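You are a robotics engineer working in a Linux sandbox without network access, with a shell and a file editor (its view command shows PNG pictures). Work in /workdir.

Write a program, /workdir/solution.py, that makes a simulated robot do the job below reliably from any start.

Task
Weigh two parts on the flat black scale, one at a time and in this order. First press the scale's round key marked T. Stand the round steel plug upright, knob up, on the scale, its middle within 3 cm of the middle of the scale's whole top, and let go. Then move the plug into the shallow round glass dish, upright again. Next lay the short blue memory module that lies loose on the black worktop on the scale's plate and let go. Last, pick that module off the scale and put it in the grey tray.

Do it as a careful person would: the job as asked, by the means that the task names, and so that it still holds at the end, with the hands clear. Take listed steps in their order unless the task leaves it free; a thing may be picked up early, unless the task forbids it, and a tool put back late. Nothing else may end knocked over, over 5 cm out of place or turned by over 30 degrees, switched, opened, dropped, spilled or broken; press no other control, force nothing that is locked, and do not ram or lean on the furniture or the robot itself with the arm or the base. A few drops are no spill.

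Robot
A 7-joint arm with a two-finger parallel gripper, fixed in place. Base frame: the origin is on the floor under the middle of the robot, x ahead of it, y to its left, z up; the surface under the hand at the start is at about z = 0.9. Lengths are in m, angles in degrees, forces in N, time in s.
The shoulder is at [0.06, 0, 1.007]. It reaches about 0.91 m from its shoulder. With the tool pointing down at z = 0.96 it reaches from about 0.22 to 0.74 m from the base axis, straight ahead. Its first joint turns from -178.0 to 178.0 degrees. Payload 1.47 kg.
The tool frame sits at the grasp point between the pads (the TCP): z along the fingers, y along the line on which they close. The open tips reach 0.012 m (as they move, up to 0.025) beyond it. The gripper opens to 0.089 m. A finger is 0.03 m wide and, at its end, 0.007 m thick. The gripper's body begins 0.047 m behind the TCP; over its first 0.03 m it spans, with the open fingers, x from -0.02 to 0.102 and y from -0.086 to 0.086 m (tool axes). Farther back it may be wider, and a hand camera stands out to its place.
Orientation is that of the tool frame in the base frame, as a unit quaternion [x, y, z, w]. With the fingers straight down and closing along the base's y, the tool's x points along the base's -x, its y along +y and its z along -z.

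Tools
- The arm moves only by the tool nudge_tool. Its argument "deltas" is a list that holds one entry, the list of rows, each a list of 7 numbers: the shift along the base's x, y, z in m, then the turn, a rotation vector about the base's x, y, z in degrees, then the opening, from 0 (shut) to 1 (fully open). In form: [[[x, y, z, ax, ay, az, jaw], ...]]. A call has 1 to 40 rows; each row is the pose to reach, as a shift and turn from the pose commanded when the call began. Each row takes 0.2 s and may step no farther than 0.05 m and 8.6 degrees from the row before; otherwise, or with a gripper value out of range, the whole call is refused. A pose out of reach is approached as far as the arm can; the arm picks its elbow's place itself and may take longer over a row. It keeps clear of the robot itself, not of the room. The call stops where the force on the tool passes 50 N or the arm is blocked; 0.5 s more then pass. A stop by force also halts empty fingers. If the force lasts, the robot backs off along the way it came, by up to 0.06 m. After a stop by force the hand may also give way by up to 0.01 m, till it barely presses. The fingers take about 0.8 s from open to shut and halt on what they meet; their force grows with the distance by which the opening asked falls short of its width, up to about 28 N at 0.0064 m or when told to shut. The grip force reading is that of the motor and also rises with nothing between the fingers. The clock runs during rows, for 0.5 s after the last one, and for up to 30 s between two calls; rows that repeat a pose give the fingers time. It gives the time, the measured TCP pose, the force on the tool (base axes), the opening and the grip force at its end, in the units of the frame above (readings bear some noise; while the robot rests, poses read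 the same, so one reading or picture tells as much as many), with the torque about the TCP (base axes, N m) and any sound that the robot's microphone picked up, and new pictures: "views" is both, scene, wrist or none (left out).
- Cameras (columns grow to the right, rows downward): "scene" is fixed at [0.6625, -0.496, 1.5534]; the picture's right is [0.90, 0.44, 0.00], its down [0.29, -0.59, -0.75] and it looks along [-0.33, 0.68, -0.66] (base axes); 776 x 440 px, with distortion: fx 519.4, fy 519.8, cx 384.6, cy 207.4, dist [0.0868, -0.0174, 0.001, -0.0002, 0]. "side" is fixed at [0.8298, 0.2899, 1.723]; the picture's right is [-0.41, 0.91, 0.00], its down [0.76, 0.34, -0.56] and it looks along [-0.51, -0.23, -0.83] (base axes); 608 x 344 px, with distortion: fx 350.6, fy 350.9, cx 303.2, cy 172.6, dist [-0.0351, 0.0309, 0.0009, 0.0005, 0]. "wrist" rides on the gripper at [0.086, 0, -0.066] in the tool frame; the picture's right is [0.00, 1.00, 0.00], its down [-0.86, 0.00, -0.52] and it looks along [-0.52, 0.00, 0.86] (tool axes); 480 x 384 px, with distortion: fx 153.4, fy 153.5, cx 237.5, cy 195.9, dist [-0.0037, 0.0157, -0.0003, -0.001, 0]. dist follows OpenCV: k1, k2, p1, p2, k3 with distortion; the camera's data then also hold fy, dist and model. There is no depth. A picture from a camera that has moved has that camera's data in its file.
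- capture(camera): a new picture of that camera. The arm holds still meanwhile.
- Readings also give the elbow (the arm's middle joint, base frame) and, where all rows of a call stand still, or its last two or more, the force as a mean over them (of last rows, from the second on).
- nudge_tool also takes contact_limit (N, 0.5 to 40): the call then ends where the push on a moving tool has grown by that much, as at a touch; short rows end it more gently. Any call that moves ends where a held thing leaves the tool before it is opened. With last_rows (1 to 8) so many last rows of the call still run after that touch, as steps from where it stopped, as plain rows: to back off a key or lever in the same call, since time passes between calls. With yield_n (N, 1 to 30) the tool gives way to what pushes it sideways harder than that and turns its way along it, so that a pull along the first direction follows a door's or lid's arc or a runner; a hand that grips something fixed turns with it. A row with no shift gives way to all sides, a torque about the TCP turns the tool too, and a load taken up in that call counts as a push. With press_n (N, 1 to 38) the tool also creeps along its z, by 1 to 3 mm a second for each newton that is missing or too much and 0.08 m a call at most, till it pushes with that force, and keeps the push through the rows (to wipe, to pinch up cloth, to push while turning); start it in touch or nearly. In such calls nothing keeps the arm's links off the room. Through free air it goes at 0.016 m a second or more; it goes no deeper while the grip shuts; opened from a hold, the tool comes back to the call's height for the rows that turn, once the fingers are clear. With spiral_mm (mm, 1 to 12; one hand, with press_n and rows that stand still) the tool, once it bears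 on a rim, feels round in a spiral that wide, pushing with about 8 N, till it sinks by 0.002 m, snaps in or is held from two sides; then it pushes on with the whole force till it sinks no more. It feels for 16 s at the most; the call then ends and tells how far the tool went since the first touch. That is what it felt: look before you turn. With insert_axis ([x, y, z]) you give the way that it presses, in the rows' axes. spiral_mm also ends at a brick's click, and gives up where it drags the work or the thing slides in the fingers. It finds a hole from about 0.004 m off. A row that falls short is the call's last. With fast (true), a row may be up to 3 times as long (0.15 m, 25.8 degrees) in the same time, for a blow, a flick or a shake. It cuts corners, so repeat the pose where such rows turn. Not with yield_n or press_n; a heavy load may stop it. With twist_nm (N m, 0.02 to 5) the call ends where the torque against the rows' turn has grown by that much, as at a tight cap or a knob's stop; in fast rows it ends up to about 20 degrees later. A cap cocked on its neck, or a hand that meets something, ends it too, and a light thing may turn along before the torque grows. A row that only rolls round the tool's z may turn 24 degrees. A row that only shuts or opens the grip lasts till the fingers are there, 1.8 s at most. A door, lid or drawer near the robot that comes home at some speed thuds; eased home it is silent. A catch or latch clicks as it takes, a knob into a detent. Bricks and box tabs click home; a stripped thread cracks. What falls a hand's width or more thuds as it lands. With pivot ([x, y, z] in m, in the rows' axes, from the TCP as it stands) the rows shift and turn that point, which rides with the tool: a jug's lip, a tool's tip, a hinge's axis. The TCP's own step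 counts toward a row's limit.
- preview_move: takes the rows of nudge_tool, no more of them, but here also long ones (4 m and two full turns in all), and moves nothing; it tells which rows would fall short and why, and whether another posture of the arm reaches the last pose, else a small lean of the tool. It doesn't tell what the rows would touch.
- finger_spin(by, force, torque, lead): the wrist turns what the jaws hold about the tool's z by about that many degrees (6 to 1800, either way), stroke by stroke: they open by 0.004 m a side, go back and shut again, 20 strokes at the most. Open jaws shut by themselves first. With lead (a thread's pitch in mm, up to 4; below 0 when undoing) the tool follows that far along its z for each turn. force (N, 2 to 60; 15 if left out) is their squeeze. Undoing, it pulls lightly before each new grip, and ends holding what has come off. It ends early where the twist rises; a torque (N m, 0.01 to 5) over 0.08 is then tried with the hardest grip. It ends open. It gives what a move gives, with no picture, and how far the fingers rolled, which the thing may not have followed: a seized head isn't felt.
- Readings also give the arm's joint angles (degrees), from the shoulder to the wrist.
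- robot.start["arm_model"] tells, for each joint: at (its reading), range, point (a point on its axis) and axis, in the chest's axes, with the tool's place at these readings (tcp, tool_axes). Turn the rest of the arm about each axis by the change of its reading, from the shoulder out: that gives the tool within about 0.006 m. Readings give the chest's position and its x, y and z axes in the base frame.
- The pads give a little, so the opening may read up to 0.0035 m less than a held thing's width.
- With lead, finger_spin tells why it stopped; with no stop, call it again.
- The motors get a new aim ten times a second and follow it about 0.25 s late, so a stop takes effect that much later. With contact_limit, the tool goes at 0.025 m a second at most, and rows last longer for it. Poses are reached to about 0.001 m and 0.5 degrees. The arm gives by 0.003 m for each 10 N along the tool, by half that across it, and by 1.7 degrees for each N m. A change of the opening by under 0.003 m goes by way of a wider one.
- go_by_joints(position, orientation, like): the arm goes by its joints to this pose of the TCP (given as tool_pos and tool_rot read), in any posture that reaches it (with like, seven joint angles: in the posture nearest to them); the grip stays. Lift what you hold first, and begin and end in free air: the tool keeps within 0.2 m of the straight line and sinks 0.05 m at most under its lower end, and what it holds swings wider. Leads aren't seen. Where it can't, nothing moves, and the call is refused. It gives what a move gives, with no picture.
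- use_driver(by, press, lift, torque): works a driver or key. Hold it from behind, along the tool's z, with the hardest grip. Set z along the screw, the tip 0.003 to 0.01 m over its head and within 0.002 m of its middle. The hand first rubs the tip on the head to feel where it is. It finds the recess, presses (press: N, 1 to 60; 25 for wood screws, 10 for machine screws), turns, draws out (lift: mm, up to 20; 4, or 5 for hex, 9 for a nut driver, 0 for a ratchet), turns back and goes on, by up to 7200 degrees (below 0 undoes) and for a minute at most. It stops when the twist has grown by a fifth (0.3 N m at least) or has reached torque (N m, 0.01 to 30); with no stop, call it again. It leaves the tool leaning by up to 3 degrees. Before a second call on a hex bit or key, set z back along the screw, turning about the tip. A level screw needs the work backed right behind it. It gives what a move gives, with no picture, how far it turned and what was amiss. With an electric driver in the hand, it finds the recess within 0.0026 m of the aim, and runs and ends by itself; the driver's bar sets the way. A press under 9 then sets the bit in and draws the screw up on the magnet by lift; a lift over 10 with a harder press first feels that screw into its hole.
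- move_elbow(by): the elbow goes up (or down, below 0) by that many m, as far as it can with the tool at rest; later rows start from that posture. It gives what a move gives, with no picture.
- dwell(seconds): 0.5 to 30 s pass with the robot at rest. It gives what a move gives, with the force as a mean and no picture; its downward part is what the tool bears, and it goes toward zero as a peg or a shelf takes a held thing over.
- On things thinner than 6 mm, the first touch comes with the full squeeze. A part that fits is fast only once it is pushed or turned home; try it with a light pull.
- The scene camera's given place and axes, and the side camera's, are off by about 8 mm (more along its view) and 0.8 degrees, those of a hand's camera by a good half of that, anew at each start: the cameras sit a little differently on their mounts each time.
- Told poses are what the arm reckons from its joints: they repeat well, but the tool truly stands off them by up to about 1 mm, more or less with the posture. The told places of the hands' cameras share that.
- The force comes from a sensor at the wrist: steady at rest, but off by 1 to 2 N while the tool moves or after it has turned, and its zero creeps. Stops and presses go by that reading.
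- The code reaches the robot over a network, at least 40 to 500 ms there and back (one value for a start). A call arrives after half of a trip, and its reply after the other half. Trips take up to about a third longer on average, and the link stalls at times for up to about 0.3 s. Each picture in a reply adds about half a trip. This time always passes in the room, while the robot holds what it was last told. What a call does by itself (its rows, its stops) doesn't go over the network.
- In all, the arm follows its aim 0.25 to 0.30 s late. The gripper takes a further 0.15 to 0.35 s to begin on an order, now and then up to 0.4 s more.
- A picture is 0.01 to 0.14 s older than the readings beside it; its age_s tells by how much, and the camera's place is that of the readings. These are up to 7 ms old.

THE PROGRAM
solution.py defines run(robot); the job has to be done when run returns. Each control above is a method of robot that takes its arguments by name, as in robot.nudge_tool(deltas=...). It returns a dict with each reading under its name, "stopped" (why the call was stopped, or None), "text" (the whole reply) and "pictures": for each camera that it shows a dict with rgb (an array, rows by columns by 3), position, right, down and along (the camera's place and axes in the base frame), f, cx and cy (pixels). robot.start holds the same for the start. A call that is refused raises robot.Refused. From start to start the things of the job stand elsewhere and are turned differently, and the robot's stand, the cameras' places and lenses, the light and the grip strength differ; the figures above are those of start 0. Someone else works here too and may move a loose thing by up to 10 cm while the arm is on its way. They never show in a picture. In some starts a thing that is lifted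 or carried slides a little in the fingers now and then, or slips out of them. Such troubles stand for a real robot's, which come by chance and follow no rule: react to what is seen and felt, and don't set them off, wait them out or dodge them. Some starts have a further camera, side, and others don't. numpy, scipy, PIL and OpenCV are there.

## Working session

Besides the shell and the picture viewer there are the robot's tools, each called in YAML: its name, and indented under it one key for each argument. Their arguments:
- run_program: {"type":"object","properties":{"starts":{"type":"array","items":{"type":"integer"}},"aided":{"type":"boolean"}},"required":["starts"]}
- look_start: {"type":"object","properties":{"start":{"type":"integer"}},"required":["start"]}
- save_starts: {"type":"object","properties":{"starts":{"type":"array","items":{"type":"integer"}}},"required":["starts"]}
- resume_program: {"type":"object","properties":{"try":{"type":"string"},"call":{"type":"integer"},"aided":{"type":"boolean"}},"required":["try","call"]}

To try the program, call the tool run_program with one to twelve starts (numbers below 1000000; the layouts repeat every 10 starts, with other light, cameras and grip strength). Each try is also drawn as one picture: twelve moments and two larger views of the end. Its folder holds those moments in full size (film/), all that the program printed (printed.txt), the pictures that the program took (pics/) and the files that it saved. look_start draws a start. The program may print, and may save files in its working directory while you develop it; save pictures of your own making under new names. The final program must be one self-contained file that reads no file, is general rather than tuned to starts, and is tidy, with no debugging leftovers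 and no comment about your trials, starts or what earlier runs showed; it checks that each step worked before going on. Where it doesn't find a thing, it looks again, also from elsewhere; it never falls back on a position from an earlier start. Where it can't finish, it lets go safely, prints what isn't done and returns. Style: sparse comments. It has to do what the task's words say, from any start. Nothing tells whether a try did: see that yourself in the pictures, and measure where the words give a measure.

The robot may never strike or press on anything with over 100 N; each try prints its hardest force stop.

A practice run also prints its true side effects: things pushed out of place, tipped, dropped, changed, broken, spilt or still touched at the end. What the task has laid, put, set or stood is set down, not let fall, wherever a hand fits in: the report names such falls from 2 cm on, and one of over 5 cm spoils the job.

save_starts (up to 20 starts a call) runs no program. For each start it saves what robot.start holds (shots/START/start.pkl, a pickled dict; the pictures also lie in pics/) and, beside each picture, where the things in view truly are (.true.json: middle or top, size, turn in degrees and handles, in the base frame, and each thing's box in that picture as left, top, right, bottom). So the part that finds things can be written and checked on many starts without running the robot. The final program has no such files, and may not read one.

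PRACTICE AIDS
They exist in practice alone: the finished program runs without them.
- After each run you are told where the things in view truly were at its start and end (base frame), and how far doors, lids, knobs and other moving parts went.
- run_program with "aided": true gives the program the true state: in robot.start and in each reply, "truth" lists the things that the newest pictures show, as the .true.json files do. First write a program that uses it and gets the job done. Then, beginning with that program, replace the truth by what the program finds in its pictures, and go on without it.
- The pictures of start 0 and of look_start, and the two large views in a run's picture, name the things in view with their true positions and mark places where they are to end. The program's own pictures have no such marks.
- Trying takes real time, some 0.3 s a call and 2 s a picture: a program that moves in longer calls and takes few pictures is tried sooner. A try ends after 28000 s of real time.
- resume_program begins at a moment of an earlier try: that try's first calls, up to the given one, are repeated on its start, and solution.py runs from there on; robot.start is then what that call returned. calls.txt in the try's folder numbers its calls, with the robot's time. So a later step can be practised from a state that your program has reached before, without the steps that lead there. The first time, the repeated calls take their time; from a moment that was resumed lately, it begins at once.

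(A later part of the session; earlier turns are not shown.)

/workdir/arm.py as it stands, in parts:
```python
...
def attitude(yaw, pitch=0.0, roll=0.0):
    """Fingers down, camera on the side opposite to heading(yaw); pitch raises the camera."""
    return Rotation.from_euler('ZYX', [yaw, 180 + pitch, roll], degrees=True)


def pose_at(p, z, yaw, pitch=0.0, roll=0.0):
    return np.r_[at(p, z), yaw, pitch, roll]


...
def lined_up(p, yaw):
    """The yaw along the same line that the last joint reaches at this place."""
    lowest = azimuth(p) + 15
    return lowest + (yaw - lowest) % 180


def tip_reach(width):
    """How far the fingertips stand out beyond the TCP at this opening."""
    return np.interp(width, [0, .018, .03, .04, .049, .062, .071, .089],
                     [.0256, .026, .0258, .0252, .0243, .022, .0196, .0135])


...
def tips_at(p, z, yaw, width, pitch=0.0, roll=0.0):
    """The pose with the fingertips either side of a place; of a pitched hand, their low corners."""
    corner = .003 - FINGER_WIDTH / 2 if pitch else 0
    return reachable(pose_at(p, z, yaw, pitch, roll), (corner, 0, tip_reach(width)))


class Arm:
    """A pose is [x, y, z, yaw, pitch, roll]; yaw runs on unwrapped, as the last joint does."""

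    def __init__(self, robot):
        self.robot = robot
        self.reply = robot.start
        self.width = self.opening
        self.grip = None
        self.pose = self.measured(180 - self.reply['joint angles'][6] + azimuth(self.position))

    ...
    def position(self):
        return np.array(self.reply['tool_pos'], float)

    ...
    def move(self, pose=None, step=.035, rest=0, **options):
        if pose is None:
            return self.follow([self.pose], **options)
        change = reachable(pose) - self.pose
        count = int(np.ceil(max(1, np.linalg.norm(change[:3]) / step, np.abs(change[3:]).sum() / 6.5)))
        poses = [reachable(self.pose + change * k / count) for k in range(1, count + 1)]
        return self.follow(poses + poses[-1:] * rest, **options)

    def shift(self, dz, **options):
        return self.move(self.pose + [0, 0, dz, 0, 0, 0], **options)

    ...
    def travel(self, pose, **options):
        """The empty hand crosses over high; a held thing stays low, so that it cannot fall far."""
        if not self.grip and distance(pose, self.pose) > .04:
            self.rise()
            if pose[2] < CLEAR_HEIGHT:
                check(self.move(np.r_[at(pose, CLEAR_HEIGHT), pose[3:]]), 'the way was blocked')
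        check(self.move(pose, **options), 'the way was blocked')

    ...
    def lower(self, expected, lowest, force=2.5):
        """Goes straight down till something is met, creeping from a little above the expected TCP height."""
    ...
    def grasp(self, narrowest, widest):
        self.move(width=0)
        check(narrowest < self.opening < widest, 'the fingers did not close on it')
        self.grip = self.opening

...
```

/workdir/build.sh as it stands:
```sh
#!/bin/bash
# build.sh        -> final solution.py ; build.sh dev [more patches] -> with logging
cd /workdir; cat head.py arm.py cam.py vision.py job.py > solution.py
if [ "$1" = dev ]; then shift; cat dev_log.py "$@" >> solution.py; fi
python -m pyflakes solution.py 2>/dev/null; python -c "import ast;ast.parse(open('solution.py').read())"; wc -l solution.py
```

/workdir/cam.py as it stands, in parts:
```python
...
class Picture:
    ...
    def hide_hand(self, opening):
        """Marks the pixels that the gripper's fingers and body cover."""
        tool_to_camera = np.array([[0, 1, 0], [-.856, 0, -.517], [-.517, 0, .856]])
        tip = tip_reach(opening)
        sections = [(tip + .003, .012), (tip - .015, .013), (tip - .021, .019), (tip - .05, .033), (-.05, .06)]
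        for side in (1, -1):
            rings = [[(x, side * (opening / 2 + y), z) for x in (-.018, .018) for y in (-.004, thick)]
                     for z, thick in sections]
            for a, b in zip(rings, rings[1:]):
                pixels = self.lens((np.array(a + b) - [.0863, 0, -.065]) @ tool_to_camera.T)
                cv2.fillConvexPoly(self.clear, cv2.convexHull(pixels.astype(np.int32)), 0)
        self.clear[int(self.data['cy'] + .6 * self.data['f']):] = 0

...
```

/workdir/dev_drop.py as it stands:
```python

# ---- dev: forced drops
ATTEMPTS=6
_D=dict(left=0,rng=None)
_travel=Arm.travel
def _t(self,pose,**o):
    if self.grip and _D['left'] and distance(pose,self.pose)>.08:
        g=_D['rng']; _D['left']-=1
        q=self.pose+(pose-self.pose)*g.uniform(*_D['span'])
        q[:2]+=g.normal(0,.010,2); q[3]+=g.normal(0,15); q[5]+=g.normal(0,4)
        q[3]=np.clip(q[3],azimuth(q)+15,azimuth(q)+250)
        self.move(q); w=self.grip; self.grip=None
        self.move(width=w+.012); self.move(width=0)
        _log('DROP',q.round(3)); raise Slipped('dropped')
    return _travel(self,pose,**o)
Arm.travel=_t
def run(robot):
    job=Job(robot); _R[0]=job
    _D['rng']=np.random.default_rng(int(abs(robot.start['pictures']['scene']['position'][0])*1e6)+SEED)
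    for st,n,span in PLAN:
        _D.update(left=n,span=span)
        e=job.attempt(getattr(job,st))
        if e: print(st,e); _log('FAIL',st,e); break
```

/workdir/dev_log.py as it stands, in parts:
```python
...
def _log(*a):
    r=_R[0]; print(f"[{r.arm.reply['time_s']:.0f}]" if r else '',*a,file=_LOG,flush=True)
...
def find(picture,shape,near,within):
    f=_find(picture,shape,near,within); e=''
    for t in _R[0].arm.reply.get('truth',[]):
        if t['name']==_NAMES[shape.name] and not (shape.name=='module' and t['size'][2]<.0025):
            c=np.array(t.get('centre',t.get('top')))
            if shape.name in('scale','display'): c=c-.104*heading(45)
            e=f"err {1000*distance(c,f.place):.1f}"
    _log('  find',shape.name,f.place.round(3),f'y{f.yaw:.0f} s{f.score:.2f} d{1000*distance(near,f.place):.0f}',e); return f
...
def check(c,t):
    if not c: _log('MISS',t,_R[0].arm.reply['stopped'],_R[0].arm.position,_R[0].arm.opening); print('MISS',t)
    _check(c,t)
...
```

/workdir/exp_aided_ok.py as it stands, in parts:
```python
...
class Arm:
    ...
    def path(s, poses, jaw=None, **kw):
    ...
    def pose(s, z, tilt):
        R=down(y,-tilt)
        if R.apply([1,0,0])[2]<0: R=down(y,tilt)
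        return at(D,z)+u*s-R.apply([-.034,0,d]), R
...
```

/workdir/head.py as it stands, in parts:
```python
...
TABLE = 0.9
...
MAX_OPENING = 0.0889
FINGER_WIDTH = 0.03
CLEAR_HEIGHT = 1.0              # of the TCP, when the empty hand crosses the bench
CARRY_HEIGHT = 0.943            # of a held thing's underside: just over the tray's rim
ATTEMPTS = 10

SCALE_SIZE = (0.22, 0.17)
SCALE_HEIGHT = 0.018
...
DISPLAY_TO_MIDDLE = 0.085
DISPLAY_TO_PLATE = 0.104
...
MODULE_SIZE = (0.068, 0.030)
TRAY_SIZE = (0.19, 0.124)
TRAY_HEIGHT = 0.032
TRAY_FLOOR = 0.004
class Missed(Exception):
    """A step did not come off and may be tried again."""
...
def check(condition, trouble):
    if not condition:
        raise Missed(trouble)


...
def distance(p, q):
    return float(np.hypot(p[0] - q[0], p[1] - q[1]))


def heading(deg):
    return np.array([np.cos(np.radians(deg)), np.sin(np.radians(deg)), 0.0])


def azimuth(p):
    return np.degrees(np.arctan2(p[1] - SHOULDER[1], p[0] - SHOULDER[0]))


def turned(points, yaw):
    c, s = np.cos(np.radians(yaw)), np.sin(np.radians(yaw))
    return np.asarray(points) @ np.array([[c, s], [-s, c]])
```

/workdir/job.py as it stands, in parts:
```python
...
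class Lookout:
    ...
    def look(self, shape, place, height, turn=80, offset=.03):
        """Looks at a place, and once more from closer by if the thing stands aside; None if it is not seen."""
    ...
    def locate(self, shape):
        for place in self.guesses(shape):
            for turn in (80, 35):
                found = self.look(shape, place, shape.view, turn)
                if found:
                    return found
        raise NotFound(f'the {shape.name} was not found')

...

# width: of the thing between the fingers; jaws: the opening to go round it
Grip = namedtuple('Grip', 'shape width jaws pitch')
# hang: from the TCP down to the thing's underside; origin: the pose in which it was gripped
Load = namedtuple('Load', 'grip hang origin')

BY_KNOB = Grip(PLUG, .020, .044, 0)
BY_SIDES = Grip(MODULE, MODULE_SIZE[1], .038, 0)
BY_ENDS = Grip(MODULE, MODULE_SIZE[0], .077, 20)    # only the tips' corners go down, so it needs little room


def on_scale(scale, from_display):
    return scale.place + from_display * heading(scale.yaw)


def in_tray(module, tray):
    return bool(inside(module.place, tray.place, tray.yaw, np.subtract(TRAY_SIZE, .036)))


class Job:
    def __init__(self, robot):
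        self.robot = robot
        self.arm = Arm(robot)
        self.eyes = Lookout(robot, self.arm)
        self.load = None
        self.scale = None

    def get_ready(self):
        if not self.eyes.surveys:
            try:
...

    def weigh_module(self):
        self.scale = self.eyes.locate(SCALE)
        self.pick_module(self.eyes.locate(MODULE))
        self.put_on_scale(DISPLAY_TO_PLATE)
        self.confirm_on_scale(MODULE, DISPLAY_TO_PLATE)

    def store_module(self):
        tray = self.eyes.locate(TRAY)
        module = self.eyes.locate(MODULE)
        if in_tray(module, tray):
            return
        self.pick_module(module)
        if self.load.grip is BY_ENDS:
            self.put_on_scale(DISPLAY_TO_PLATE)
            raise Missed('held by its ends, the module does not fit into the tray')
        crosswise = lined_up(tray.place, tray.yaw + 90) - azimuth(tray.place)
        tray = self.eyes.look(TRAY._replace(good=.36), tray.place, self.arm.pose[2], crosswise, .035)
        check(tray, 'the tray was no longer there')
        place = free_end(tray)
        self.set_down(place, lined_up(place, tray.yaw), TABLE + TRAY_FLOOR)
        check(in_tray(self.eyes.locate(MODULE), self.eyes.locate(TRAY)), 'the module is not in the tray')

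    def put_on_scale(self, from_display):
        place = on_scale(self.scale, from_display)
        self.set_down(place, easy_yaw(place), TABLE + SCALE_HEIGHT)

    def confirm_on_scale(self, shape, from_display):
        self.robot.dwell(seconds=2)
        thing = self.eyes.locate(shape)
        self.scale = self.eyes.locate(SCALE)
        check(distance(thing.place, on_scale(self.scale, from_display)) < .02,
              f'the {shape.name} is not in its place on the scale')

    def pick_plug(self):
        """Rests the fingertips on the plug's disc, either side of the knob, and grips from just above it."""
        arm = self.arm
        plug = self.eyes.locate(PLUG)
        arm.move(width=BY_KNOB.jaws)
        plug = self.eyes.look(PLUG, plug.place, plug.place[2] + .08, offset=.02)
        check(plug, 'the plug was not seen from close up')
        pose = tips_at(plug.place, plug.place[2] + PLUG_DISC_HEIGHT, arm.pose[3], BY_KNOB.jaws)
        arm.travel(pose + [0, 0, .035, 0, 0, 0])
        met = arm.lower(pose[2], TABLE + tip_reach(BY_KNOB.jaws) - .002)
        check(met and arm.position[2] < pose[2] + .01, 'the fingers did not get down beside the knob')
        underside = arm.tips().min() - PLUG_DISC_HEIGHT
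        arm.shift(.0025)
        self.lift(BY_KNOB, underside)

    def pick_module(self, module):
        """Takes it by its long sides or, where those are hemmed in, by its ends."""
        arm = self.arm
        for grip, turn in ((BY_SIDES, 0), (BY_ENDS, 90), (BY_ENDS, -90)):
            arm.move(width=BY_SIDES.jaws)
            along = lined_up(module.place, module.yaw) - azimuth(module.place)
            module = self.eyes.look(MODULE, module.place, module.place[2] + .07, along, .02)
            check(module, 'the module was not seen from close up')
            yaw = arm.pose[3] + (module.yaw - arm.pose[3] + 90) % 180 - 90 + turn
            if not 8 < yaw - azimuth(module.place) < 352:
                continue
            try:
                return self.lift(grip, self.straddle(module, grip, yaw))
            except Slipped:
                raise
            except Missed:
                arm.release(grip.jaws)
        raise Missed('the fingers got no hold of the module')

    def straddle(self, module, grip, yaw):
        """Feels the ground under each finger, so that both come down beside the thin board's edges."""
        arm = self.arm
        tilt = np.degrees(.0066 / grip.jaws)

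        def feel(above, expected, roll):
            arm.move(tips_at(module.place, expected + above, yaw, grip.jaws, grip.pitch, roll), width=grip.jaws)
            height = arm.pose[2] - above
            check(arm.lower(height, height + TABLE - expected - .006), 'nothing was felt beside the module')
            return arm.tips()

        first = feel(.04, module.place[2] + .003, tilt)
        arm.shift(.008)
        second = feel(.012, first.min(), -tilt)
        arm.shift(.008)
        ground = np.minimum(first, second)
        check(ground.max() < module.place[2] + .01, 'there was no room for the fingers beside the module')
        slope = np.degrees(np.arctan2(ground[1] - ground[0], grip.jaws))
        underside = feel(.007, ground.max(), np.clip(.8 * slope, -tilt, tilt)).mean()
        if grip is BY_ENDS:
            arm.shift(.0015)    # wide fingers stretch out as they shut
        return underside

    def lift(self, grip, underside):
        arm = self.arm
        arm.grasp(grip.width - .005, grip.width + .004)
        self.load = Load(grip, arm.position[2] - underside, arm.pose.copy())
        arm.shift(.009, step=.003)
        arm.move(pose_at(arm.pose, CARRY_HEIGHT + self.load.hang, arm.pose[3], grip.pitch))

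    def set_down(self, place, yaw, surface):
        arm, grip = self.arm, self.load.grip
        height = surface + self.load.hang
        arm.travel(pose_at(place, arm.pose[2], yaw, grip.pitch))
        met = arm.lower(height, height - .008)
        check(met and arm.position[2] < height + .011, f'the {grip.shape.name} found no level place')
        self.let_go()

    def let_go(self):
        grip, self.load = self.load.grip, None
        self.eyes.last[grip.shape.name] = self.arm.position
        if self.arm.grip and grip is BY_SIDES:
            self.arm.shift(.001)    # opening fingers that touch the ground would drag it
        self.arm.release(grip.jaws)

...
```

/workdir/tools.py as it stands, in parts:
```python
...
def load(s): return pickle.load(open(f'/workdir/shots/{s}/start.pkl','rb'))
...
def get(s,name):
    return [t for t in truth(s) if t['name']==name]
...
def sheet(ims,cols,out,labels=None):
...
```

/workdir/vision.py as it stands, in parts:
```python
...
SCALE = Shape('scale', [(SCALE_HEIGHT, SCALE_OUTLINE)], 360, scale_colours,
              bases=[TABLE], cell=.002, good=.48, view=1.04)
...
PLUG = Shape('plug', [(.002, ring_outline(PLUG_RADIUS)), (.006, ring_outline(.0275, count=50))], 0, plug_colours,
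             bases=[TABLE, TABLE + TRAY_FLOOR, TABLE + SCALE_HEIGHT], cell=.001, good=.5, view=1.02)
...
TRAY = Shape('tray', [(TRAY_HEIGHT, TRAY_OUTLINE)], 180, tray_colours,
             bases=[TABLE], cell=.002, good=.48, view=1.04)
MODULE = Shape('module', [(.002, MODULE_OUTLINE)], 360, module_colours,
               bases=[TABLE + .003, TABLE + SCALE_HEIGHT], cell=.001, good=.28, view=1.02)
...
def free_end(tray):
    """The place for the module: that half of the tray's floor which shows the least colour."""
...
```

```bash
cd /workdir
for s in 3 4 5; do echo == $s; grep -v "find scale\|find tray\|find display\|grasp 0.0$" runs/015_start$s/log.txt | sed 's/stop stopped in row [0-9]*: the force *//' | awk '/DROP/{f=1} f' | tail -42 | cut -c1-130; done
```

```text
== 3
[277]   find module [0.611 0.124 0.903] y39 s0.44 d5 err 2.1
[281]   find module [0.61  0.124 0.903] y39 s0.59 d1 err 1.7
[288]     [0.6082, 0.1277, 0.9374, 39.1974, 0.0213, 9.9846] tips [0.9079 0.9158]
[292]     [0.6133, 0.1211, 0.9449, 39.0613, 0.1059, -9.6557] tips [0.923  0.9156]
[292] MISS there was no room for the fingers beside the module None [0.613  0.1207 0.952 ] 0.0381
[298]   find module [0.61  0.124 0.903] y39 s0.59 d0 err 1.7
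[310]     [0.6122, 0.1201, 0.9262, 128.4886, 19.8599, 5.0233] tips [0.9008 0.9077]
[315]     [0.616, 0.1217, 0.9329, 129.3279, 20.0623, -4.1821] tips [0.914  0.9082]
[321]     [0.6123, 0.1184, 0.9275, 128.5508, 19.955, 3.7654] tips [0.903  0.9082]
[336]   find module [0.612 0.124 0.903] y39 s0.53 d1 err 1.7
[341]   find module [0.61  0.124 0.903] y39 s0.59 d1 err 1.7
[348]     [0.6077, 0.1283, 0.9369, 39.4133, 0.0321, 9.6169] tips [0.9076 0.9151]
[352]     [0.6138, 0.1201, 0.945, 38.7032, 0.1743, -9.5481] tips [0.9232 0.9157]
[353] MISS there was no room for the fingers beside the module None [0.6132 0.1201 0.9522] 0.0381
[358]   find module [0.61  0.124 0.903] y39 s0.59 d0 err 1.7
[371]     [0.612, 0.1205, 0.925, 128.8979, 19.982, 4.7439] tips [0.8999 0.9064]
[377]     [0.6161, 0.122, 0.9318, 129.0938, 20.2834, -4.5649] tips [0.9133 0.907 ]
[382]     [0.6122, 0.1183, 0.9266, 128.5677, 19.7219, 3.3967] tips [0.9025 0.9072]
[397]   find module [0.611 0.124 0.903] y39 s0.50 d0 err 1.6
[402]   find module [0.61  0.124 0.903] y39 s0.58 d1 err 1.7
[409]     [0.6076, 0.1283, 0.9362, 38.9505, -0.077, 9.7666] tips [0.9068 0.9145]
[413]     [0.6134, 0.1205, 0.945, 39.188, -0.1289, -9.9463] tips [0.9234 0.9155]
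[414] MISS there was no room for the fingers beside the module None [0.6129 0.1206 0.9522] 0.0384
[420]   find module [0.61  0.124 0.903] y39 s0.58 d0 err 1.7
[432]     [0.6124, 0.1198, 0.9249, 128.676, 20.0885, 5.0955] tips [0.8997 0.9068]
[437]     [0.6162, 0.1221, 0.9317, 129.2321, 20.2203, -4.4823] tips [0.9132 0.9069]
[443]     [0.6122, 0.119, 0.9261, 128.867, 19.7955, 3.7609] tips [0.9017 0.9069]
[446] MISS the fingers did not close on it None [0.6119 0.1198 0.9299] 0.0
[457]   find module [0.6   0.116 0.903] y40 s0.58 d14 err 1.1
[467]   find module [0.6   0.116 0.903] y40 s0.50 d0 err 1.2
[472]   find module [0.6   0.116 0.903] y40 s0.58 d1 err 1.1
[481]     [0.5975, 0.1188, 0.928, 39.6727, -0.0152, 9.7655] tips [0.8986 0.9062]
[485]     [0.6028, 0.1122, 0.9387, 39.4958, -0.3331, -9.7514] tips [0.9168 0.9093]
[492]     [0.597, 0.1192, 0.9274, 39.7159, 0.3246, 8.6615] tips [0.8984 0.9051]
[493] MISS the fingers did not close on it None [0.5971 0.1193 0.9275] 0.0
[500]   find module [0.603 0.113 0.903] y40 s0.57 d4 err 1.6
[513]     [0.605, 0.109, 0.9246, 129.6074, 20.0185, 5.1376] tips [0.8991 0.9062]
[518]     [0.6089, 0.111, 0.9312, 129.6949, 20.2615, -4.1497] tips [0.9122 0.9065]
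[524]     [0.6036, 0.1074, 0.9261, 129.9699, 19.9314, 3.1] tips [0.9021 0.9064]
[526] MISS the fingers did not close on it None [0.6039 0.1065 0.9301] 0.0
[537]   find module [0.593 0.106 0.903] y40 s0.59 d12 err 0.8
[541] FAIL store_module the fingers got no hold of the module
== 4
[194]     grasp 0.0671
[201] DROP [ 6.52000e-01  6.10000e-02  9.67000e-01  1.53859e+02  2.00000e+01
 -5.34800e+00]
[214]   find module [0.635 0.068 0.903] y30 s0.42 d19 err 0.3
[218]   find module [0.634 0.069 0.903] y29 s0.57 d1 err 0.9
[225]     [0.6327, 0.0715, 0.9382, 28.9449, -0.093, 9.738] tips [0.9088 0.9164]
[229]     [0.6365, 0.065, 0.9457, 28.9287, -0.0996, -9.5704] tips [0.9239 0.9164]
[230] MISS there was no room for the fingers beside the module None [0.6359 0.0651 0.9532] 0.038
[235]   find module [0.634 0.069 0.903] y29 s0.58 d0 err 0.9
[248]     [0.6351, 0.0629, 0.9234, 118.6577, 20.0847, 4.5869] tips [0.8984 0.9048]
[253]     [0.6389, 0.0653, 0.9274, 118.7169, 20.2018, -4.2883] tips [0.9086 0.9026]
[259]     [0.6356, 0.063, 0.9226, 118.7443, 19.7895, 2.0977] tips [0.8995 0.9024]
[262]     stop stopped in row 1: the held t [0.6371, 0.064, 0.9319, 119.1637, 19.89, 2.083] tips [0.9018 0.9031]
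[262] MISS the fingers did not close on it stopped in row 1: the held thing left the tool; the commanded pose is now the measured 
[262]     grasp 0.0299
[273]   find module [0.637 0.066 0.903] y36 s0.55 d4 err 1.2
[283]   find module [0.637 0.066 0.903] y37 s0.52 d1 err 0.8
[287]   find module [0.637 0.066 0.903] y36 s0.56 d1 err 0.7
[297]     [0.6343, 0.0694, 0.9285, 35.7998, -0.2399, 10.0848] tips [0.899  0.9068]
[301]     [0.641, 0.0625, 0.9391, 35.6872, 0.2109, -9.8352] tips [0.9173 0.9097]
[308]     [0.6345, 0.0694, 0.9292, 35.1514, 0.1176, 9.1106] tips [0.9001 0.9071]
[309] MISS the fingers did not close on it None [0.6345 0.0693 0.9291] 0.0
[316]   find module [0.639 0.063 0.903] y35 s0.56 d3 err 1.2
[329]     [0.6403, 0.0578, 0.9236, 125.1473, 19.8771, 4.777] tips [0.8985 0.9051]
[334]     [0.6435, 0.0599, 0.9276, 125.4773, 20.0465, -4.4889] tips [0.9087 0.9026]
[340]     [0.6412, 0.0582, 0.9227, 124.8852, 19.9429, 2.1174] tips [0.8994 0.9023]
[343]     stop stopped in row 1: the held t [0.6424, 0.0565, 0.9315, 125.284, 20.1635, 1.8951] tips [0.9021 0.9023]
[343] MISS the fingers did not close on it stopped in row 1: the held thing left the tool; the commanded pose is now the measured 
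[354]   find module [0.644 0.061 0.903] y42 s0.54 d6 err 0.4
[364]   find module [0.644 0.061 0.903] y44 s0.51 d1 err 0.5
[368]   find module [0.643 0.061 0.903] y42 s0.57 d1 err 0.8
[378]     [0.6404, 0.0638, 0.9279, 42.364, 0.0001, 9.8436] tips [0.8985 0.9063]
[382]     [0.6469, 0.058, 0.9393, 42.4433, -0.3285, -9.7161] tips [0.9175 0.9099]
[389]     [0.6398, 0.0631, 0.9284, 42.1867, 0.3556, 9.2065] tips [0.8991 0.9064]
[391] MISS the fingers did not close on it None [0.6399 0.0631 0.9283] 0.0
[397]   find module [0.647 0.059 0.903] y42 s0.56 d4 err 0.6
[407]     [0.6492, 0.0537, 0.9324, 131.992, 19.7638, 4.6811] tips [0.9074 0.9139]
[415]     [0.6519, 0.0556, 0.9273, 132.1851, 19.8682, -4.474] tips [0.9084 0.9023]
[421]     [0.6514, 0.0557, 0.9266, 132.8922, 20.3102, -3.3733] tips [0.9071 0.9025]
[424] MISS the fingers did not close on it None [0.6507 0.0556 0.9305] 0.0
[435]   find module [0.647 0.059 0.903] y42 s0.54 d1 err 1.7
[439] FAIL weigh_module the fingers got no hold of the module
== 5
[224]     grasp 0.03
[232] DROP [ 5.5800e-01  1.9000e-02  9.6900e-01  1.1471e+02  0.0000e+00 -5.1700e-01]
[240]   find module [0.557 0.019 0.918] y115 s0.67 d1 err 1.3
[244]   find module [0.557 0.019 0.918] y115 s0.63 d0 err 1.3
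[252]     [0.553, 0.017, 0.946, 114.7665, -0.1042, 9.7431] tips [0.9166 0.9242]
[259]     [0.5609, 0.0208, 0.9461, 114.5179, 0.1944, -9.4249] tips [0.9242 0.9168]
[264]     [0.5571, 0.0191, 0.9425, 114.5915, -0.0345, -0.1584] tips [0.9172 0.9171]
[266]     grasp 0.03
[273] DROP [ 5.30000e-01  4.50000e-02  9.69000e-01  1.38753e+02  0.00000e+00
 -2.00300e+00]
[282]   find module [0.532 0.035 0.918] y145 s0.48 d9 err 1.3
[286]   find module [0.511 0.045 0.903] y325 s0.42 d23 err 23.7
[290]     [0.5085, 0.0415, 0.9522, 145.1813, -0.1471, 10.0599] tips [0.9227 0.9306]
[296]     [0.5146, 0.049, 0.9593, 145.5826, 0.1952, -9.5465] tips [0.9374 0.93  ]
[297] MISS there was no room for the fingers beside the module None [0.5131 0.049  0.9661] 0.0381
[303]   find module [0.531 0.033 0.918] y146 s0.41 d24 err 0.8
[312]     [0.535, 0.0363, 0.9496, 236.2498, 19.7658, 4.5055] tips [0.9248 0.931 ]
[316]     [0.5329, 0.0383, 0.9559, 236.7503, 20.2238, -4.8129] tips [0.9374 0.9308]
[317] MISS there was no room for the fingers beside the module None [0.5328 0.0378 0.9638] 0.0767
[326]   find module [0.53  0.032 0.918] y146 s0.43 d1 err 1.8
[334]     [0.5256, 0.0282, 0.9553, 56.4707, 19.7801, 4.7265] tips [0.9303 0.9368]
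[343]     [0.5288, 0.0271, 0.9484, 56.6053, 20.0149, -4.9346] tips [0.93   0.9232]
[344] MISS there was no room for the fingers beside the module None [0.5278 0.0263 0.9567] 0.0767
[356]   find module [0.528 0.034 0.918] y321 s0.47 d3 err 4.7
[361]   find module [0.531 0.032 0.918] y145 s0.43 d4 err 1.3
[370]     [0.5277, 0.0275, 0.9461, 144.705, -0.1192, 9.839] tips [0.9167 0.9244]
[379]     [0.5336, 0.0356, 0.9385, 144.9695, 0.2465, -9.5493] tips [0.9167 0.9091]
[386]     [0.5327, 0.0348, 0.9386, 144.9568, -0.3294, -9.2423] tips [0.9166 0.9093]
[387] MISS the fingers did not close on it None [0.5335 0.0362 0.9418] 0.0031
[387]     grasp 0.0031
[394]   find module [0.567 0.041 0.903] y133 s0.06 d38 err 35.4
[394] MISS the module was not seen from close up None [0.5144 0.0432 0.988 ] 0.0381
[402]   find module [0.534 0.041 0.903] y171 s0.20 d10 err 4.4
[405]   find module [0.556 0.041 0.903] y340 s0.17 d27 err 24.6
[421]   search module [[0.544, 0.04]]
[429]   find module [0.568 0.035 0.903] y135 s0.19 d24 err 35.6
[432]   find module [0.555 0.031 0.903] y166 s0.13 d14 err 23.3
[447]   search module []
[463]   search module [[0.536, 0.04]]
[469]   find module [0.56  0.036 0.903] y132 s0.15 d24 err 28.0
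[472]   find module [0.554 0.041 0.903] y340 s0.12 d18 err 22.0
[476] FAIL store_module the module was not found
```

```bash
cd /workdir && python - <<'E'
import glob,os
from tools import *
ims=[];L=[]
def near(run,t):
    calls=[l.split() for l in open(f'runs/{run}/calls.txt') if l[0].isdigit()]
    pics=sorted(glob.glob(f'runs/{run}/pics/*_wrist.png'))
    best=min(pics,key=lambda p:abs(json.load(open(p[:-3]+'json')).get('time_s',1e9)-t)) if 'time_s' in json.load(open(pics[1][:-3]+'json')) else None
    return best,pics
print(json.load(open('runs/015_start3/pics/000_wrist.json')).keys())
for s in (3,4,5):
    print(s,[os.path.basename(p)[:3] for p in sorted(glob.glob(f'runs/015_start{s}/pics/*_wrist.png'))])
E
for s in 3 4 5; do grep -n "DROP" -A1 runs/015_start$s/log.txt | cut -c1-100; done; grep -n " 28[01]\.\| 46[67]\.\|47[12]\." runs/015_start3/calls.txt; grep -n " 21[78]\.\|36[78]\." runs/015_start4/calls.txt; grep -n " 28[1256]\.\|39[34]\." runs/015_start5/calls.txt
```

```text
dict_keys(['position', 'right', 'down', 'along', 'f', 'cx', 'cy', 'fy', 'dist', 'model', 'age_s'])
3 ['000', '004', '007', '008', '009', '011', '014', '017', '018', '020', '021', '023', '026', '052', '054', '057', '082', '083', '086', '112', '113', '115', '116', '118', '141', '143', '145', '167', '168', '171', '184', '204', '205', '207', '220', '240', '241', '243', '256', '274', '279', '280', '282', '298', '316']
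4 ['000', '004', '007', '008', '009', '011', '014', '017', '018', '020', '021', '023', '026', '052', '053', '056', '077', '079', '081', '100', '125', '127', '129', '142', '162', '167', '168', '170', '187', '206', '210', '211', '214', '230', '248']
5 ['000', '003', '007', '008', '009', '011', '014', '016', '018', '019', '021', '022', '025', '051', '052', '055', '081', '082', '085', '111', '113', '114', '115', '118', '141', '142', '144', '166', '168', '170', '183', '196', '211', '212', '214', '232', '235', '236', '237', '239', '243', '244', '245', '246', '247', '248', '252', '255', '256', '257', '259', '262', '263', '264', '265', '266']
19:[86] DROP [  0.663   0.217   0.969 117.717   0.      8.593]
20-[92]   find scale [ 0.611 -0.026  0.9  ] y45 s0.72 d0 err 0.7
--
27:[131] DROP [ 6.64000e-01  1.09000e-01  9.69000e-01  1.11603e+02  0.00000e+00
28- -3.63200e+00]
--
48:[227] DROP [ 0.664  0.067  0.969 61.715  0.    -3.31 ]
49-[234]   find tray [0.52  0.219 0.9  ] y135 s0.64 d0 err 4.0
--
56:[269] DROP [ 0.615  0.12   0.969 75.421  0.    -1.291]
57-[275]   find tray [0.52  0.219 0.9  ] y135 s0.64 d0 err 4.0
19:[84] DROP [ 0.63   0.108  0.969 99.92   0.     2.775]
20-[90]   find scale [ 0.576 -0.131  0.9  ] y46 s0.60 d0 err 0.8
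--
40:[201] DROP [ 6.52000e-01  6.10000e-02  9.67000e-01  1.53859e+02  2.00000e+01
41- -5.34800e+00]
19:[81] DROP [  0.603   0.114   0.969 109.66    0.      2.876]
20-[87]   find scale [ 0.54  -0.096  0.9  ] y45 s0.71 d0 err 0.7
--
27:[130] DROP [ 5.99000e-01  8.60000e-02  9.69000e-01  1.14433e+02  0.00000e+00
28- -2.71000e-01]
--
48:[232] DROP [ 5.5800e-01  1.9000e-02  9.6900e-01  1.1471e+02  0.0000e+00 -5.1700e-01]
49-[238]   find tray [0.467 0.141 0.9  ] y106 s0.63 d0 err 3.2
--
56:[273] DROP [ 5.30000e-01  4.50000e-02  9.69000e-01  1.38753e+02  0.00000e+00
57- -2.00300e+00]
138:138 281.4 s nudge_tool
238:238 467.0 s nudge_tool
240:240 471.6 s nudge_tool
102:102 218.2 s nudge_tool
177:177 368.1 s nudge_tool
137:137 281.7 s nudge_tool
139:139 286.3 s nudge_tool
194:194 393.0 s nudge_tool
195:195 394.3 s nudge_tool
```

```bash
cd /workdir && python - <<'E'
import cv2,numpy as np
from tools import sheet
L=[(3,'145'),(3,'243'),(4,'127'),(4,'214'),(5,'142'),(5,'144'),(5,'232'),(5,'236'),(4,'081')]
ims=[cv2.resize(cv2.imread(f'runs/015_start{s}/pics/{n}_wrist.png')[50:290,100:380,::-1],None,fx=1.5,fy=1.5,interpolation=cv2.INTER_CUBIC) for s,n in L]
sheet(ims,3,'v/f.png',[f'{s} {n}' for s,n in L])
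E
```

```text
(no output)
```

View /workdir/v/f.png

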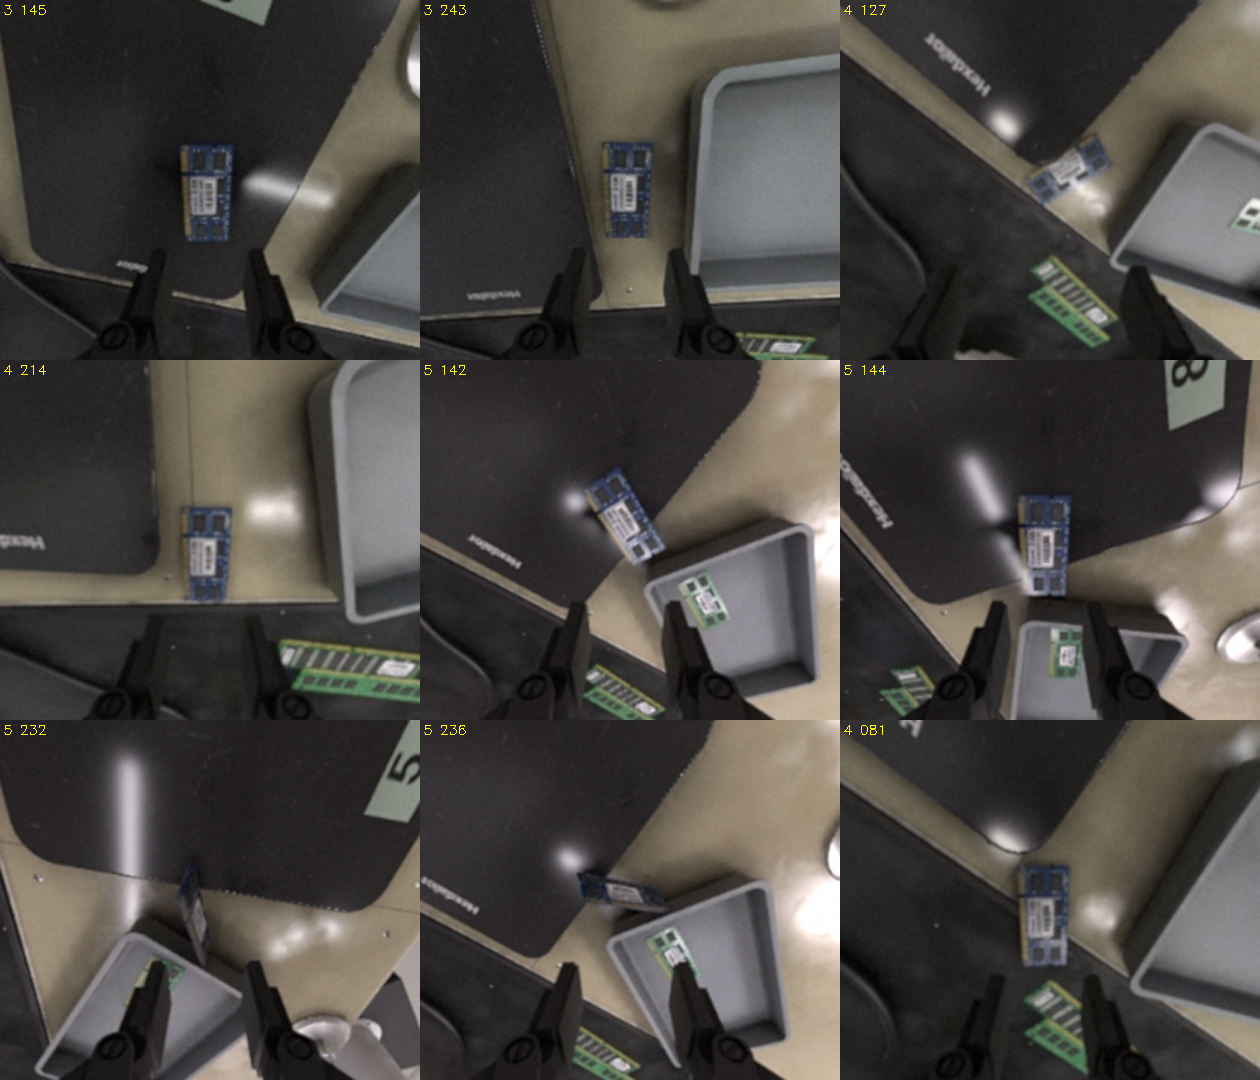

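```bash
cd /workdir
for s in 6 7; do echo == $s; grep -v "find scale\|find tray\|find display\|grasp 0.0$" runs/015_start$s/log.txt | sed 's/stop stopped in row [0-9]*: the force *//' | awk '/DROP/{f=1} f' | grep -v "^ *-\?[0-9]" | tail -24 | cut -c1-120; done
```

```text
== 6
[224]     [0.6582, 0.1665, 0.924, 127.1211, 20.2152, 4.4324] tips [0.899  0.9051]
[231]     [0.6604, 0.1669, 0.9242, 126.936, 19.7993, -4.8528] tips [0.9056 0.899 ]
[236]     [0.6605, 0.1667, 0.9209, 126.9237, 20.3394, -0.0096] tips [0.8992 0.8991]
[240]     grasp 0.0676
[253]     [0.6838, 0.0478, 0.9414, 84.6283, 19.8932, 0.1189] tips [0.9169 0.9171]
[262]   find module [0.684 0.053 0.918] y355 s0.64 d5 err 1.2
[264] STEP store_module
[264]   search tray [[0.512, 0.222]]
[272]   find module [0.684 0.053 0.918] y355 s0.62 d0 err 1.2
[278]   find module [0.683 0.053 0.918] y355 s0.65 d1 err 2.2
[288]     [0.6825, 0.049, 0.9462, 174.3741, -0.1464, 9.987] tips [0.9167 0.9245]
[295]     [0.6834, 0.0573, 0.946, 174.6115, 0.2352, -9.8688] tips [0.9242 0.9165]
[301]     [0.6825, 0.054, 0.9426, 174.6125, -0.0983, -0.3487] tips [0.9173 0.9171]
[302]     grasp 0.03
[312] DROP [  0.615   0.14    0.969 111.874   0.      3.513]
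[320]   find module [0.619 0.141 0.903] y288 s0.48 d4 err 2.9
[324]   find module [0.618 0.143 0.903] y288 s0.43 d2 err 5.1
[334]     [0.6139, 0.1407, 0.9282, 108.229, -0.1533, 9.8041] tips [0.8988 0.9064]
[341]     [0.6214, 0.1441, 0.9283, 107.8254, 0.2808, -9.7348] tips [0.9065 0.8989]
[347]     [0.6185, 0.1426, 0.9246, 107.9789, -0.2527, -0.042] tips [0.8992 0.8992]
[349]     grasp 0.03
[357] DROP [ 0.585  0.184  0.969 79.679  0.    -2.071]
[366]   find module [0.56  0.197 0.903] y210 s0.57 d29 err 1.1
[368]   find module [0.559 0.197 0.903] y210 s0.55 d1 err 1.6
== 7
[292]   find module [0.602 0.107 0.918] y120 s0.55 d3 err 0.7
[296]   find module [0.602 0.106 0.918] y119 s0.61 d1 err 0.9
[305]     [0.5986, 0.1048, 0.946, 119.6219, -0.1207, 10.0186] tips [0.9165 0.9243]
[312]     [0.6062, 0.1085, 0.9459, 119.211, 0.1567, -10.0202] tips [0.9242 0.9164]
[318]     [0.6026, 0.1067, 0.9422, 119.4871, -0.099, -0.0577] tips [0.9169 0.9168]
[320]     grasp 0.0299
[327] DROP [  0.546   0.144   0.969 129.454   0.      7.881]
[336]   find module [0.549 0.148 0.918] y131 s0.50 d5 err 1.5
[340]   find module [0.531 0.162 0.903] y312 s0.42 d24 err 24.3
[344]     [0.527, 0.1588, 0.96, 131.6766, -0.2561, 9.8192] tips [0.9306 0.9382]
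[351]     [0.5343, 0.1653, 0.9601, 131.6728, 0.2201, -9.4598] tips [0.9382 0.9308]
[352] MISS there was no room for the fingers beside the module None [0.534  0.1651 0.9673] 0.038
[358]   find module [0.548 0.144 0.918] y311 s0.38 d25 err 2.7
[360]   find module [0.532 0.164 0.903] y311 s0.42 d26 err 25.7
[362]   find module [0.548 0.144 0.918] y311 s0.37 d26 err 3.0
[362] MISS the module was not seen from close up None [0.5175 0.1789 0.9721] 0.038
[371]   find module [0.548 0.149 0.918] y131 s0.51 d22 err 3.9
[375]   find module [0.546 0.145 0.903] y313 s0.45 d4 err 3.8
[385]     [0.5431, 0.1421, 0.928, 133.0568, -0.1514, 9.5653] tips [0.8987 0.9061]
[392]     [0.5495, 0.149, 0.928, 133.5786, 0.2436, -9.8782] tips [0.9063 0.8985]
[398]     [0.5457, 0.1452, 0.9242, 133.5879, 0.0903, -0.2107] tips [0.8989 0.8988]
[400]     grasp 0.0296
[418]     [0.5153, 0.2252, 0.9289, 135.2272, -0.3614, -0.025] tips [0.903 0.903]
[426]   find module [0.518 0.223 0.903] y136 s0.56 d3 err 0.3
```

```bash
cd /workdir && python - <<'E'
def sub(f,a,b):
    s=open(f).read(); assert s.count(a)==1,(f,a,s.count(a)); open(f,'w').write(s.replace(a,b))
sub('head.py',"CARRY_HEIGHT = 0.943 ","CARRY_HEIGHT = 0.941 ")
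sub('head.py',"ATTEMPTS = 10","ATTEMPTS = 12")
sub('head.py',"FINGER_WIDTH = 0.03\n","""FINGER_WIDTH = 0.03
FINGER_PROFILE = [(0, .008), (.015, .009), (.021, .015), (.05, .029)]   # height over the tip, thickness
CAMERA_PLACE = (0.0863, 0, -0.065)
""")
sub('cam.py','''        sections = [(tip + .003, .012), (tip - .015, .013), (tip - .021, .019), (tip - .05, .033), (-.05, .06)]
        for side in (1, -1):
            rings = [[(x, side * (opening / 2 + y), z) for x in (-.018, .018) for y in (-.004, thick)]
                     for z, thick in sections]
''','''        sections = [(-.003, .008), *FINGER_PROFILE, (tip + .05, .056)]
        for side in (1, -1):
            rings = [[(x, side * (opening / 2 + y), tip - up) for x in (-.018, .018) for y in (-.004, thick + .004)]
                     for up, thick in sections]
''')
sub('cam.py',"- [.0863, 0, -.065])","- CAMERA_PLACE)")
sub('arm.py','''class Arm:
''','''def clearance(pose, width, walls):
    """The least gap between the fingers in this pose and walls given as (centre, yaw, size, thickness, top)."""
    points = [(x * FINGER_WIDTH, side * (width / 2 + y), tip_reach(width) - up)
              for up in np.linspace(0, .04, 11) for y in (0, np.interp(up, *np.transpose(FINGER_PROFILE)))
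              for x in np.linspace(-.5, .5, 5) for side in (1, -1)]
    points = pose[:3] + attitude(*pose[3:]).apply(points)
    gaps = []
    for centre, yaw, size, thickness, top in walls:
        outside = (np.abs(turned(points[:, :2] - centre[:2], -yaw)) - np.divide(size, 2)).max(1)
        gaps.append(np.maximum.reduce([outside, -outside - thickness, points[:, 2] - top + .004]).min())
    return min(gaps)


class Arm:
''')
s=open('job.py').read()
s=s.replace('''# width: of the thing between the fingers; jaws: the opening to go round it
Grip = namedtuple('Grip', 'shape width jaws pitch')
''','''# width: of the thing between the fingers; jaws: the opening to go round it;
# turn: of the hand from the thing's long axis; shift: of the fingers from its middle
Grip = namedtuple('Grip', 'shape width jaws pitch turn shift', defaults=(0, 0, 0))
''')
s=s.replace('''BY_KNOB = Grip(PLUG, .020, .044, 0)
BY_SIDES = Grip(MODULE, MODULE_SIZE[1], .038, 0)
BY_ENDS = Grip(MODULE, MODULE_SIZE[0], .077, 20)    # only the tips' corners go down, so it needs little room
''','''BY_KNOB = Grip(PLUG, .020, .044)
BY_SIDES = [Grip(MODULE, MODULE_SIZE[1], .038, shift=shift) for shift in (0, .014, -.014, .026, -.026)]
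# pitched, so that only the corners of the tips go down, between low things beside the module
BY_ENDS = [Grip(MODULE, MODULE_SIZE[0], .077, 20, turn, shift) for shift in (0, .007, -.007) for turn in (90, -90)]
''')
s=s.replace("        self.scale = None\n","        self.scale = None\n        self.tray = None\n        self.failed_grips = []\n")
i=s.index('    def weigh_module'); j=s.index('    def put_on_scale')
s=s[:i]+'''    def weigh_module(self):
        self.scale, self.tray = self.eyes.locate(SCALE), self.eyes.locate(TRAY)
        self.pick_module(self.eyes.locate(MODULE))
        self.put_on_scale(DISPLAY_TO_PLATE)
        self.confirm_on_scale(MODULE, DISPLAY_TO_PLATE)

    def store_module(self):
        self.tray = self.eyes.locate(TRAY)
        module = self.eyes.locate(MODULE)
        if in_tray(module, self.tray):
            return
        self.pick_module(module)
        if self.load.grip.turn or distance(module.place, on_scale(self.scale, DISPLAY_TO_PLATE)) > .06:
            self.put_on_scale(DISPLAY_TO_PLATE)
            raise Missed('the module had to be laid flat again for a good grip')
        crosswise = lined_up(self.tray.place, self.tray.yaw + 90) - azimuth(self.tray.place)
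        tray = self.eyes.look(TRAY._replace(good=.36), self.tray.place, self.arm.pose[2], crosswise, .035)
        check(tray, 'the tray was no longer there')
        place = free_end(tray)
        self.set_down(place, lined_up(place, tray.yaw), TABLE + TRAY_FLOOR)
        check(in_tray(self.eyes.locate(MODULE), self.eyes.locate(TRAY)), 'the module is not in the tray')

'''+s[j:]
i=s.index('    def pick_module'); j=s.index('    def lift(')
s=s[:i]+'''    def pick_module(self, module):
        """Looks from straight above, where its height cannot mislead, and takes the grip with the most room."""
        self.arm.move(width=BY_SIDES[0].jaws)
        any_height = MODULE._replace(bases=TABLE + np.array([.002, .01, .018, .026]))
        module = self.eyes.look(any_height, module.place, TABLE + .085, 100, CAMERA_PLACE[0]) or module
        grip, place, yaw = self.choose_grip(module)
        self.failed_grips.append(grip)
        self.lift(grip, self.straddle(grip, place, yaw))
        self.failed_grips.clear()

    def choose_grip(self, module):
        walls = [(on_scale(self.scale, DISPLAY_TO_MIDDLE), self.scale.yaw, SCALE_SIZE, np.inf, TABLE + SCALE_HEIGHT),
                 (self.tray.place, self.tray.yaw, TRAY_SIZE, .01, TABLE + TRAY_HEIGHT)]
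        az = azimuth(module.place)
        options = []
        for k, grip in enumerate(BY_SIDES + BY_ENDS):
            yaw = az + (lined_up(module.place, module.yaw) + grip.turn - az) % 360
            if abs(yaw - az - 180) < 170:
                place = module.place + grip.shift * heading(yaw)
                room = clearance(tips_at(place, place[2], yaw, grip.jaws, grip.pitch), grip.jaws, walls)
                doubt = sum(.004 * (failed.width == grip.width) + .01 * (failed == grip) for failed in self.failed_grips)
                options.append((min(room, .003) - doubt - .0001 * k, grip, place, yaw))
        return max(options, key=lambda option: option[0])[1:]

    def straddle(self, grip, place, yaw):
        """Feels the ground under each finger, so that both come down beside the thin board's edges."""
        arm = self.arm
        tilt = np.degrees(.0066 / grip.jaws)
        deepest = max(TABLE - .006, place[2] - .012)

        def feel(above, expected, roll):
            check(arm.move(tips_at(place, expected + above, yaw, grip.jaws, grip.pitch, roll), width=grip.jaws),
                  'the way was blocked')
            height = arm.pose[2] - above
            arm.lower(height, height + deepest - expected)
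            return arm.tips()

        first = feel(max(.02, CARRY_HEIGHT + .005 - place[2]), place[2] + .003, tilt)
        arm.shift(.008)
        second = feel(.012, first.min(), -tilt)
        arm.shift(.008)
        ground = np.minimum(first, second)
        step = ground[1] - ground[0]
        roll = np.degrees(.8 * step / grip.jaws) if abs(step) < .006 else 0
        tips = feel(.007, max(ground.max(), second.min()), roll)
        check(tips.max() < place[2] + .006, 'there was no room for the fingers beside the module')
        if grip.turn:
            arm.shift(.0015)    # wide fingers stretch out as they shut
        return tips.mean()

'''+s[j:]
s=s.replace("arm.travel(pose_at(place, arm.pose[2], yaw, grip.pitch))","arm.travel(pose_at(place + grip.shift * heading(yaw), arm.pose[2], yaw, grip.pitch))")
s=s.replace("if self.arm.grip and grip is BY_SIDES:","if self.arm.grip and grip in BY_SIDES:")
open('job.py','w').write(s)
E
grep -n "Shape = \|^MODULE = " -A2 vision.py
```

```text
73:Shape = namedtuple('Shape', 'name parts turn colours bases cell good view')
74-Found = namedtuple('Found', 'place yaw score picture')
75-
--
93:MODULE = Shape('module', [(.002, MODULE_OUTLINE)], 360, module_colours,
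94-               bases=[TABLE + .003, TABLE + SCALE_HEIGHT], cell=.001, good=.28, view=1.02)
95-
```

```bash
cd /workdir && python - <<'E'
def sub(f,a,b):
    s=open(f).read(); assert s.count(a)==1,(f,a,s.count(a)); open(f,'w').write(s.replace(a,b))
sub('job.py','''        self.lift(grip, self.straddle(grip, place, yaw))
        self.failed_grips.clear()
''','''        self.take_hold(grip, self.straddle(grip, place, yaw))
        self.failed_grips.clear()
        self.lift()
''')
sub('job.py','''        self.lift(BY_KNOB, underside)
''','''        self.take_hold(BY_KNOB, underside)
        self.lift()
''')
sub('job.py','''    def lift(self, grip, underside):
        arm = self.arm
        arm.grasp(grip.width - .005, grip.width + .004)
        self.load = Load(grip, arm.position[2] - underside, arm.pose.copy())
        arm.shift(.009, step=.003)
        arm.move(pose_at(arm.pose, CARRY_HEIGHT + self.load.hang, arm.pose[3], grip.pitch))
''','''    def take_hold(self, grip, underside):
        self.arm.grasp(grip.width - .005, grip.width + .004)
        self.load = Load(grip, self.arm.position[2] - underside, self.arm.pose.copy())

    def lift(self):
        arm = self.arm
        arm.shift(.009, step=.003)
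        arm.move(pose_at(arm.pose, CARRY_HEIGHT + self.load.hang, arm.pose[3], self.load.grip.pitch))
''')
E
cat >> dev_log.py <<'E'
_cg=Job.choose_grip
def _c(self,m):
    g,p,y=_cg(self,m); _log('  GRIP','ends' if g.turn else 'sides',g.turn,g.shift,round(y)); return g,p,y
Job.choose_grip=_c
np.set_printoptions(suppress=True,linewidth=200)
E
python - <<'E'
s=open('/workdir/dev_log.py').read()
s=s.replace('''e=f"err {1000*distance(c,f.place):.1f}"''','''e=f"err {1000*distance(c,f.place):.1f}"+(f" z{c[2]:.3f} t{t.get('tilt')}" if shape.name in('module','plug') else '')''')
s=s.replace("; print('MISS',t)","")
open('/workdir/dev_log.py','w').write(s)
E
sed -i 's/^ATTEMPTS=6/ATTEMPTS=12/' dev_drop.py
cat > dev_args.py <<'E'

SEED=1
PLAN=[('get_ready',0,0),('weigh_module',2,(.05,.6)),('store_module',3,(.3,.65))]
E
./build.sh dev dev_args.py dev_drop.py
```

```text
1001 solution.py
```

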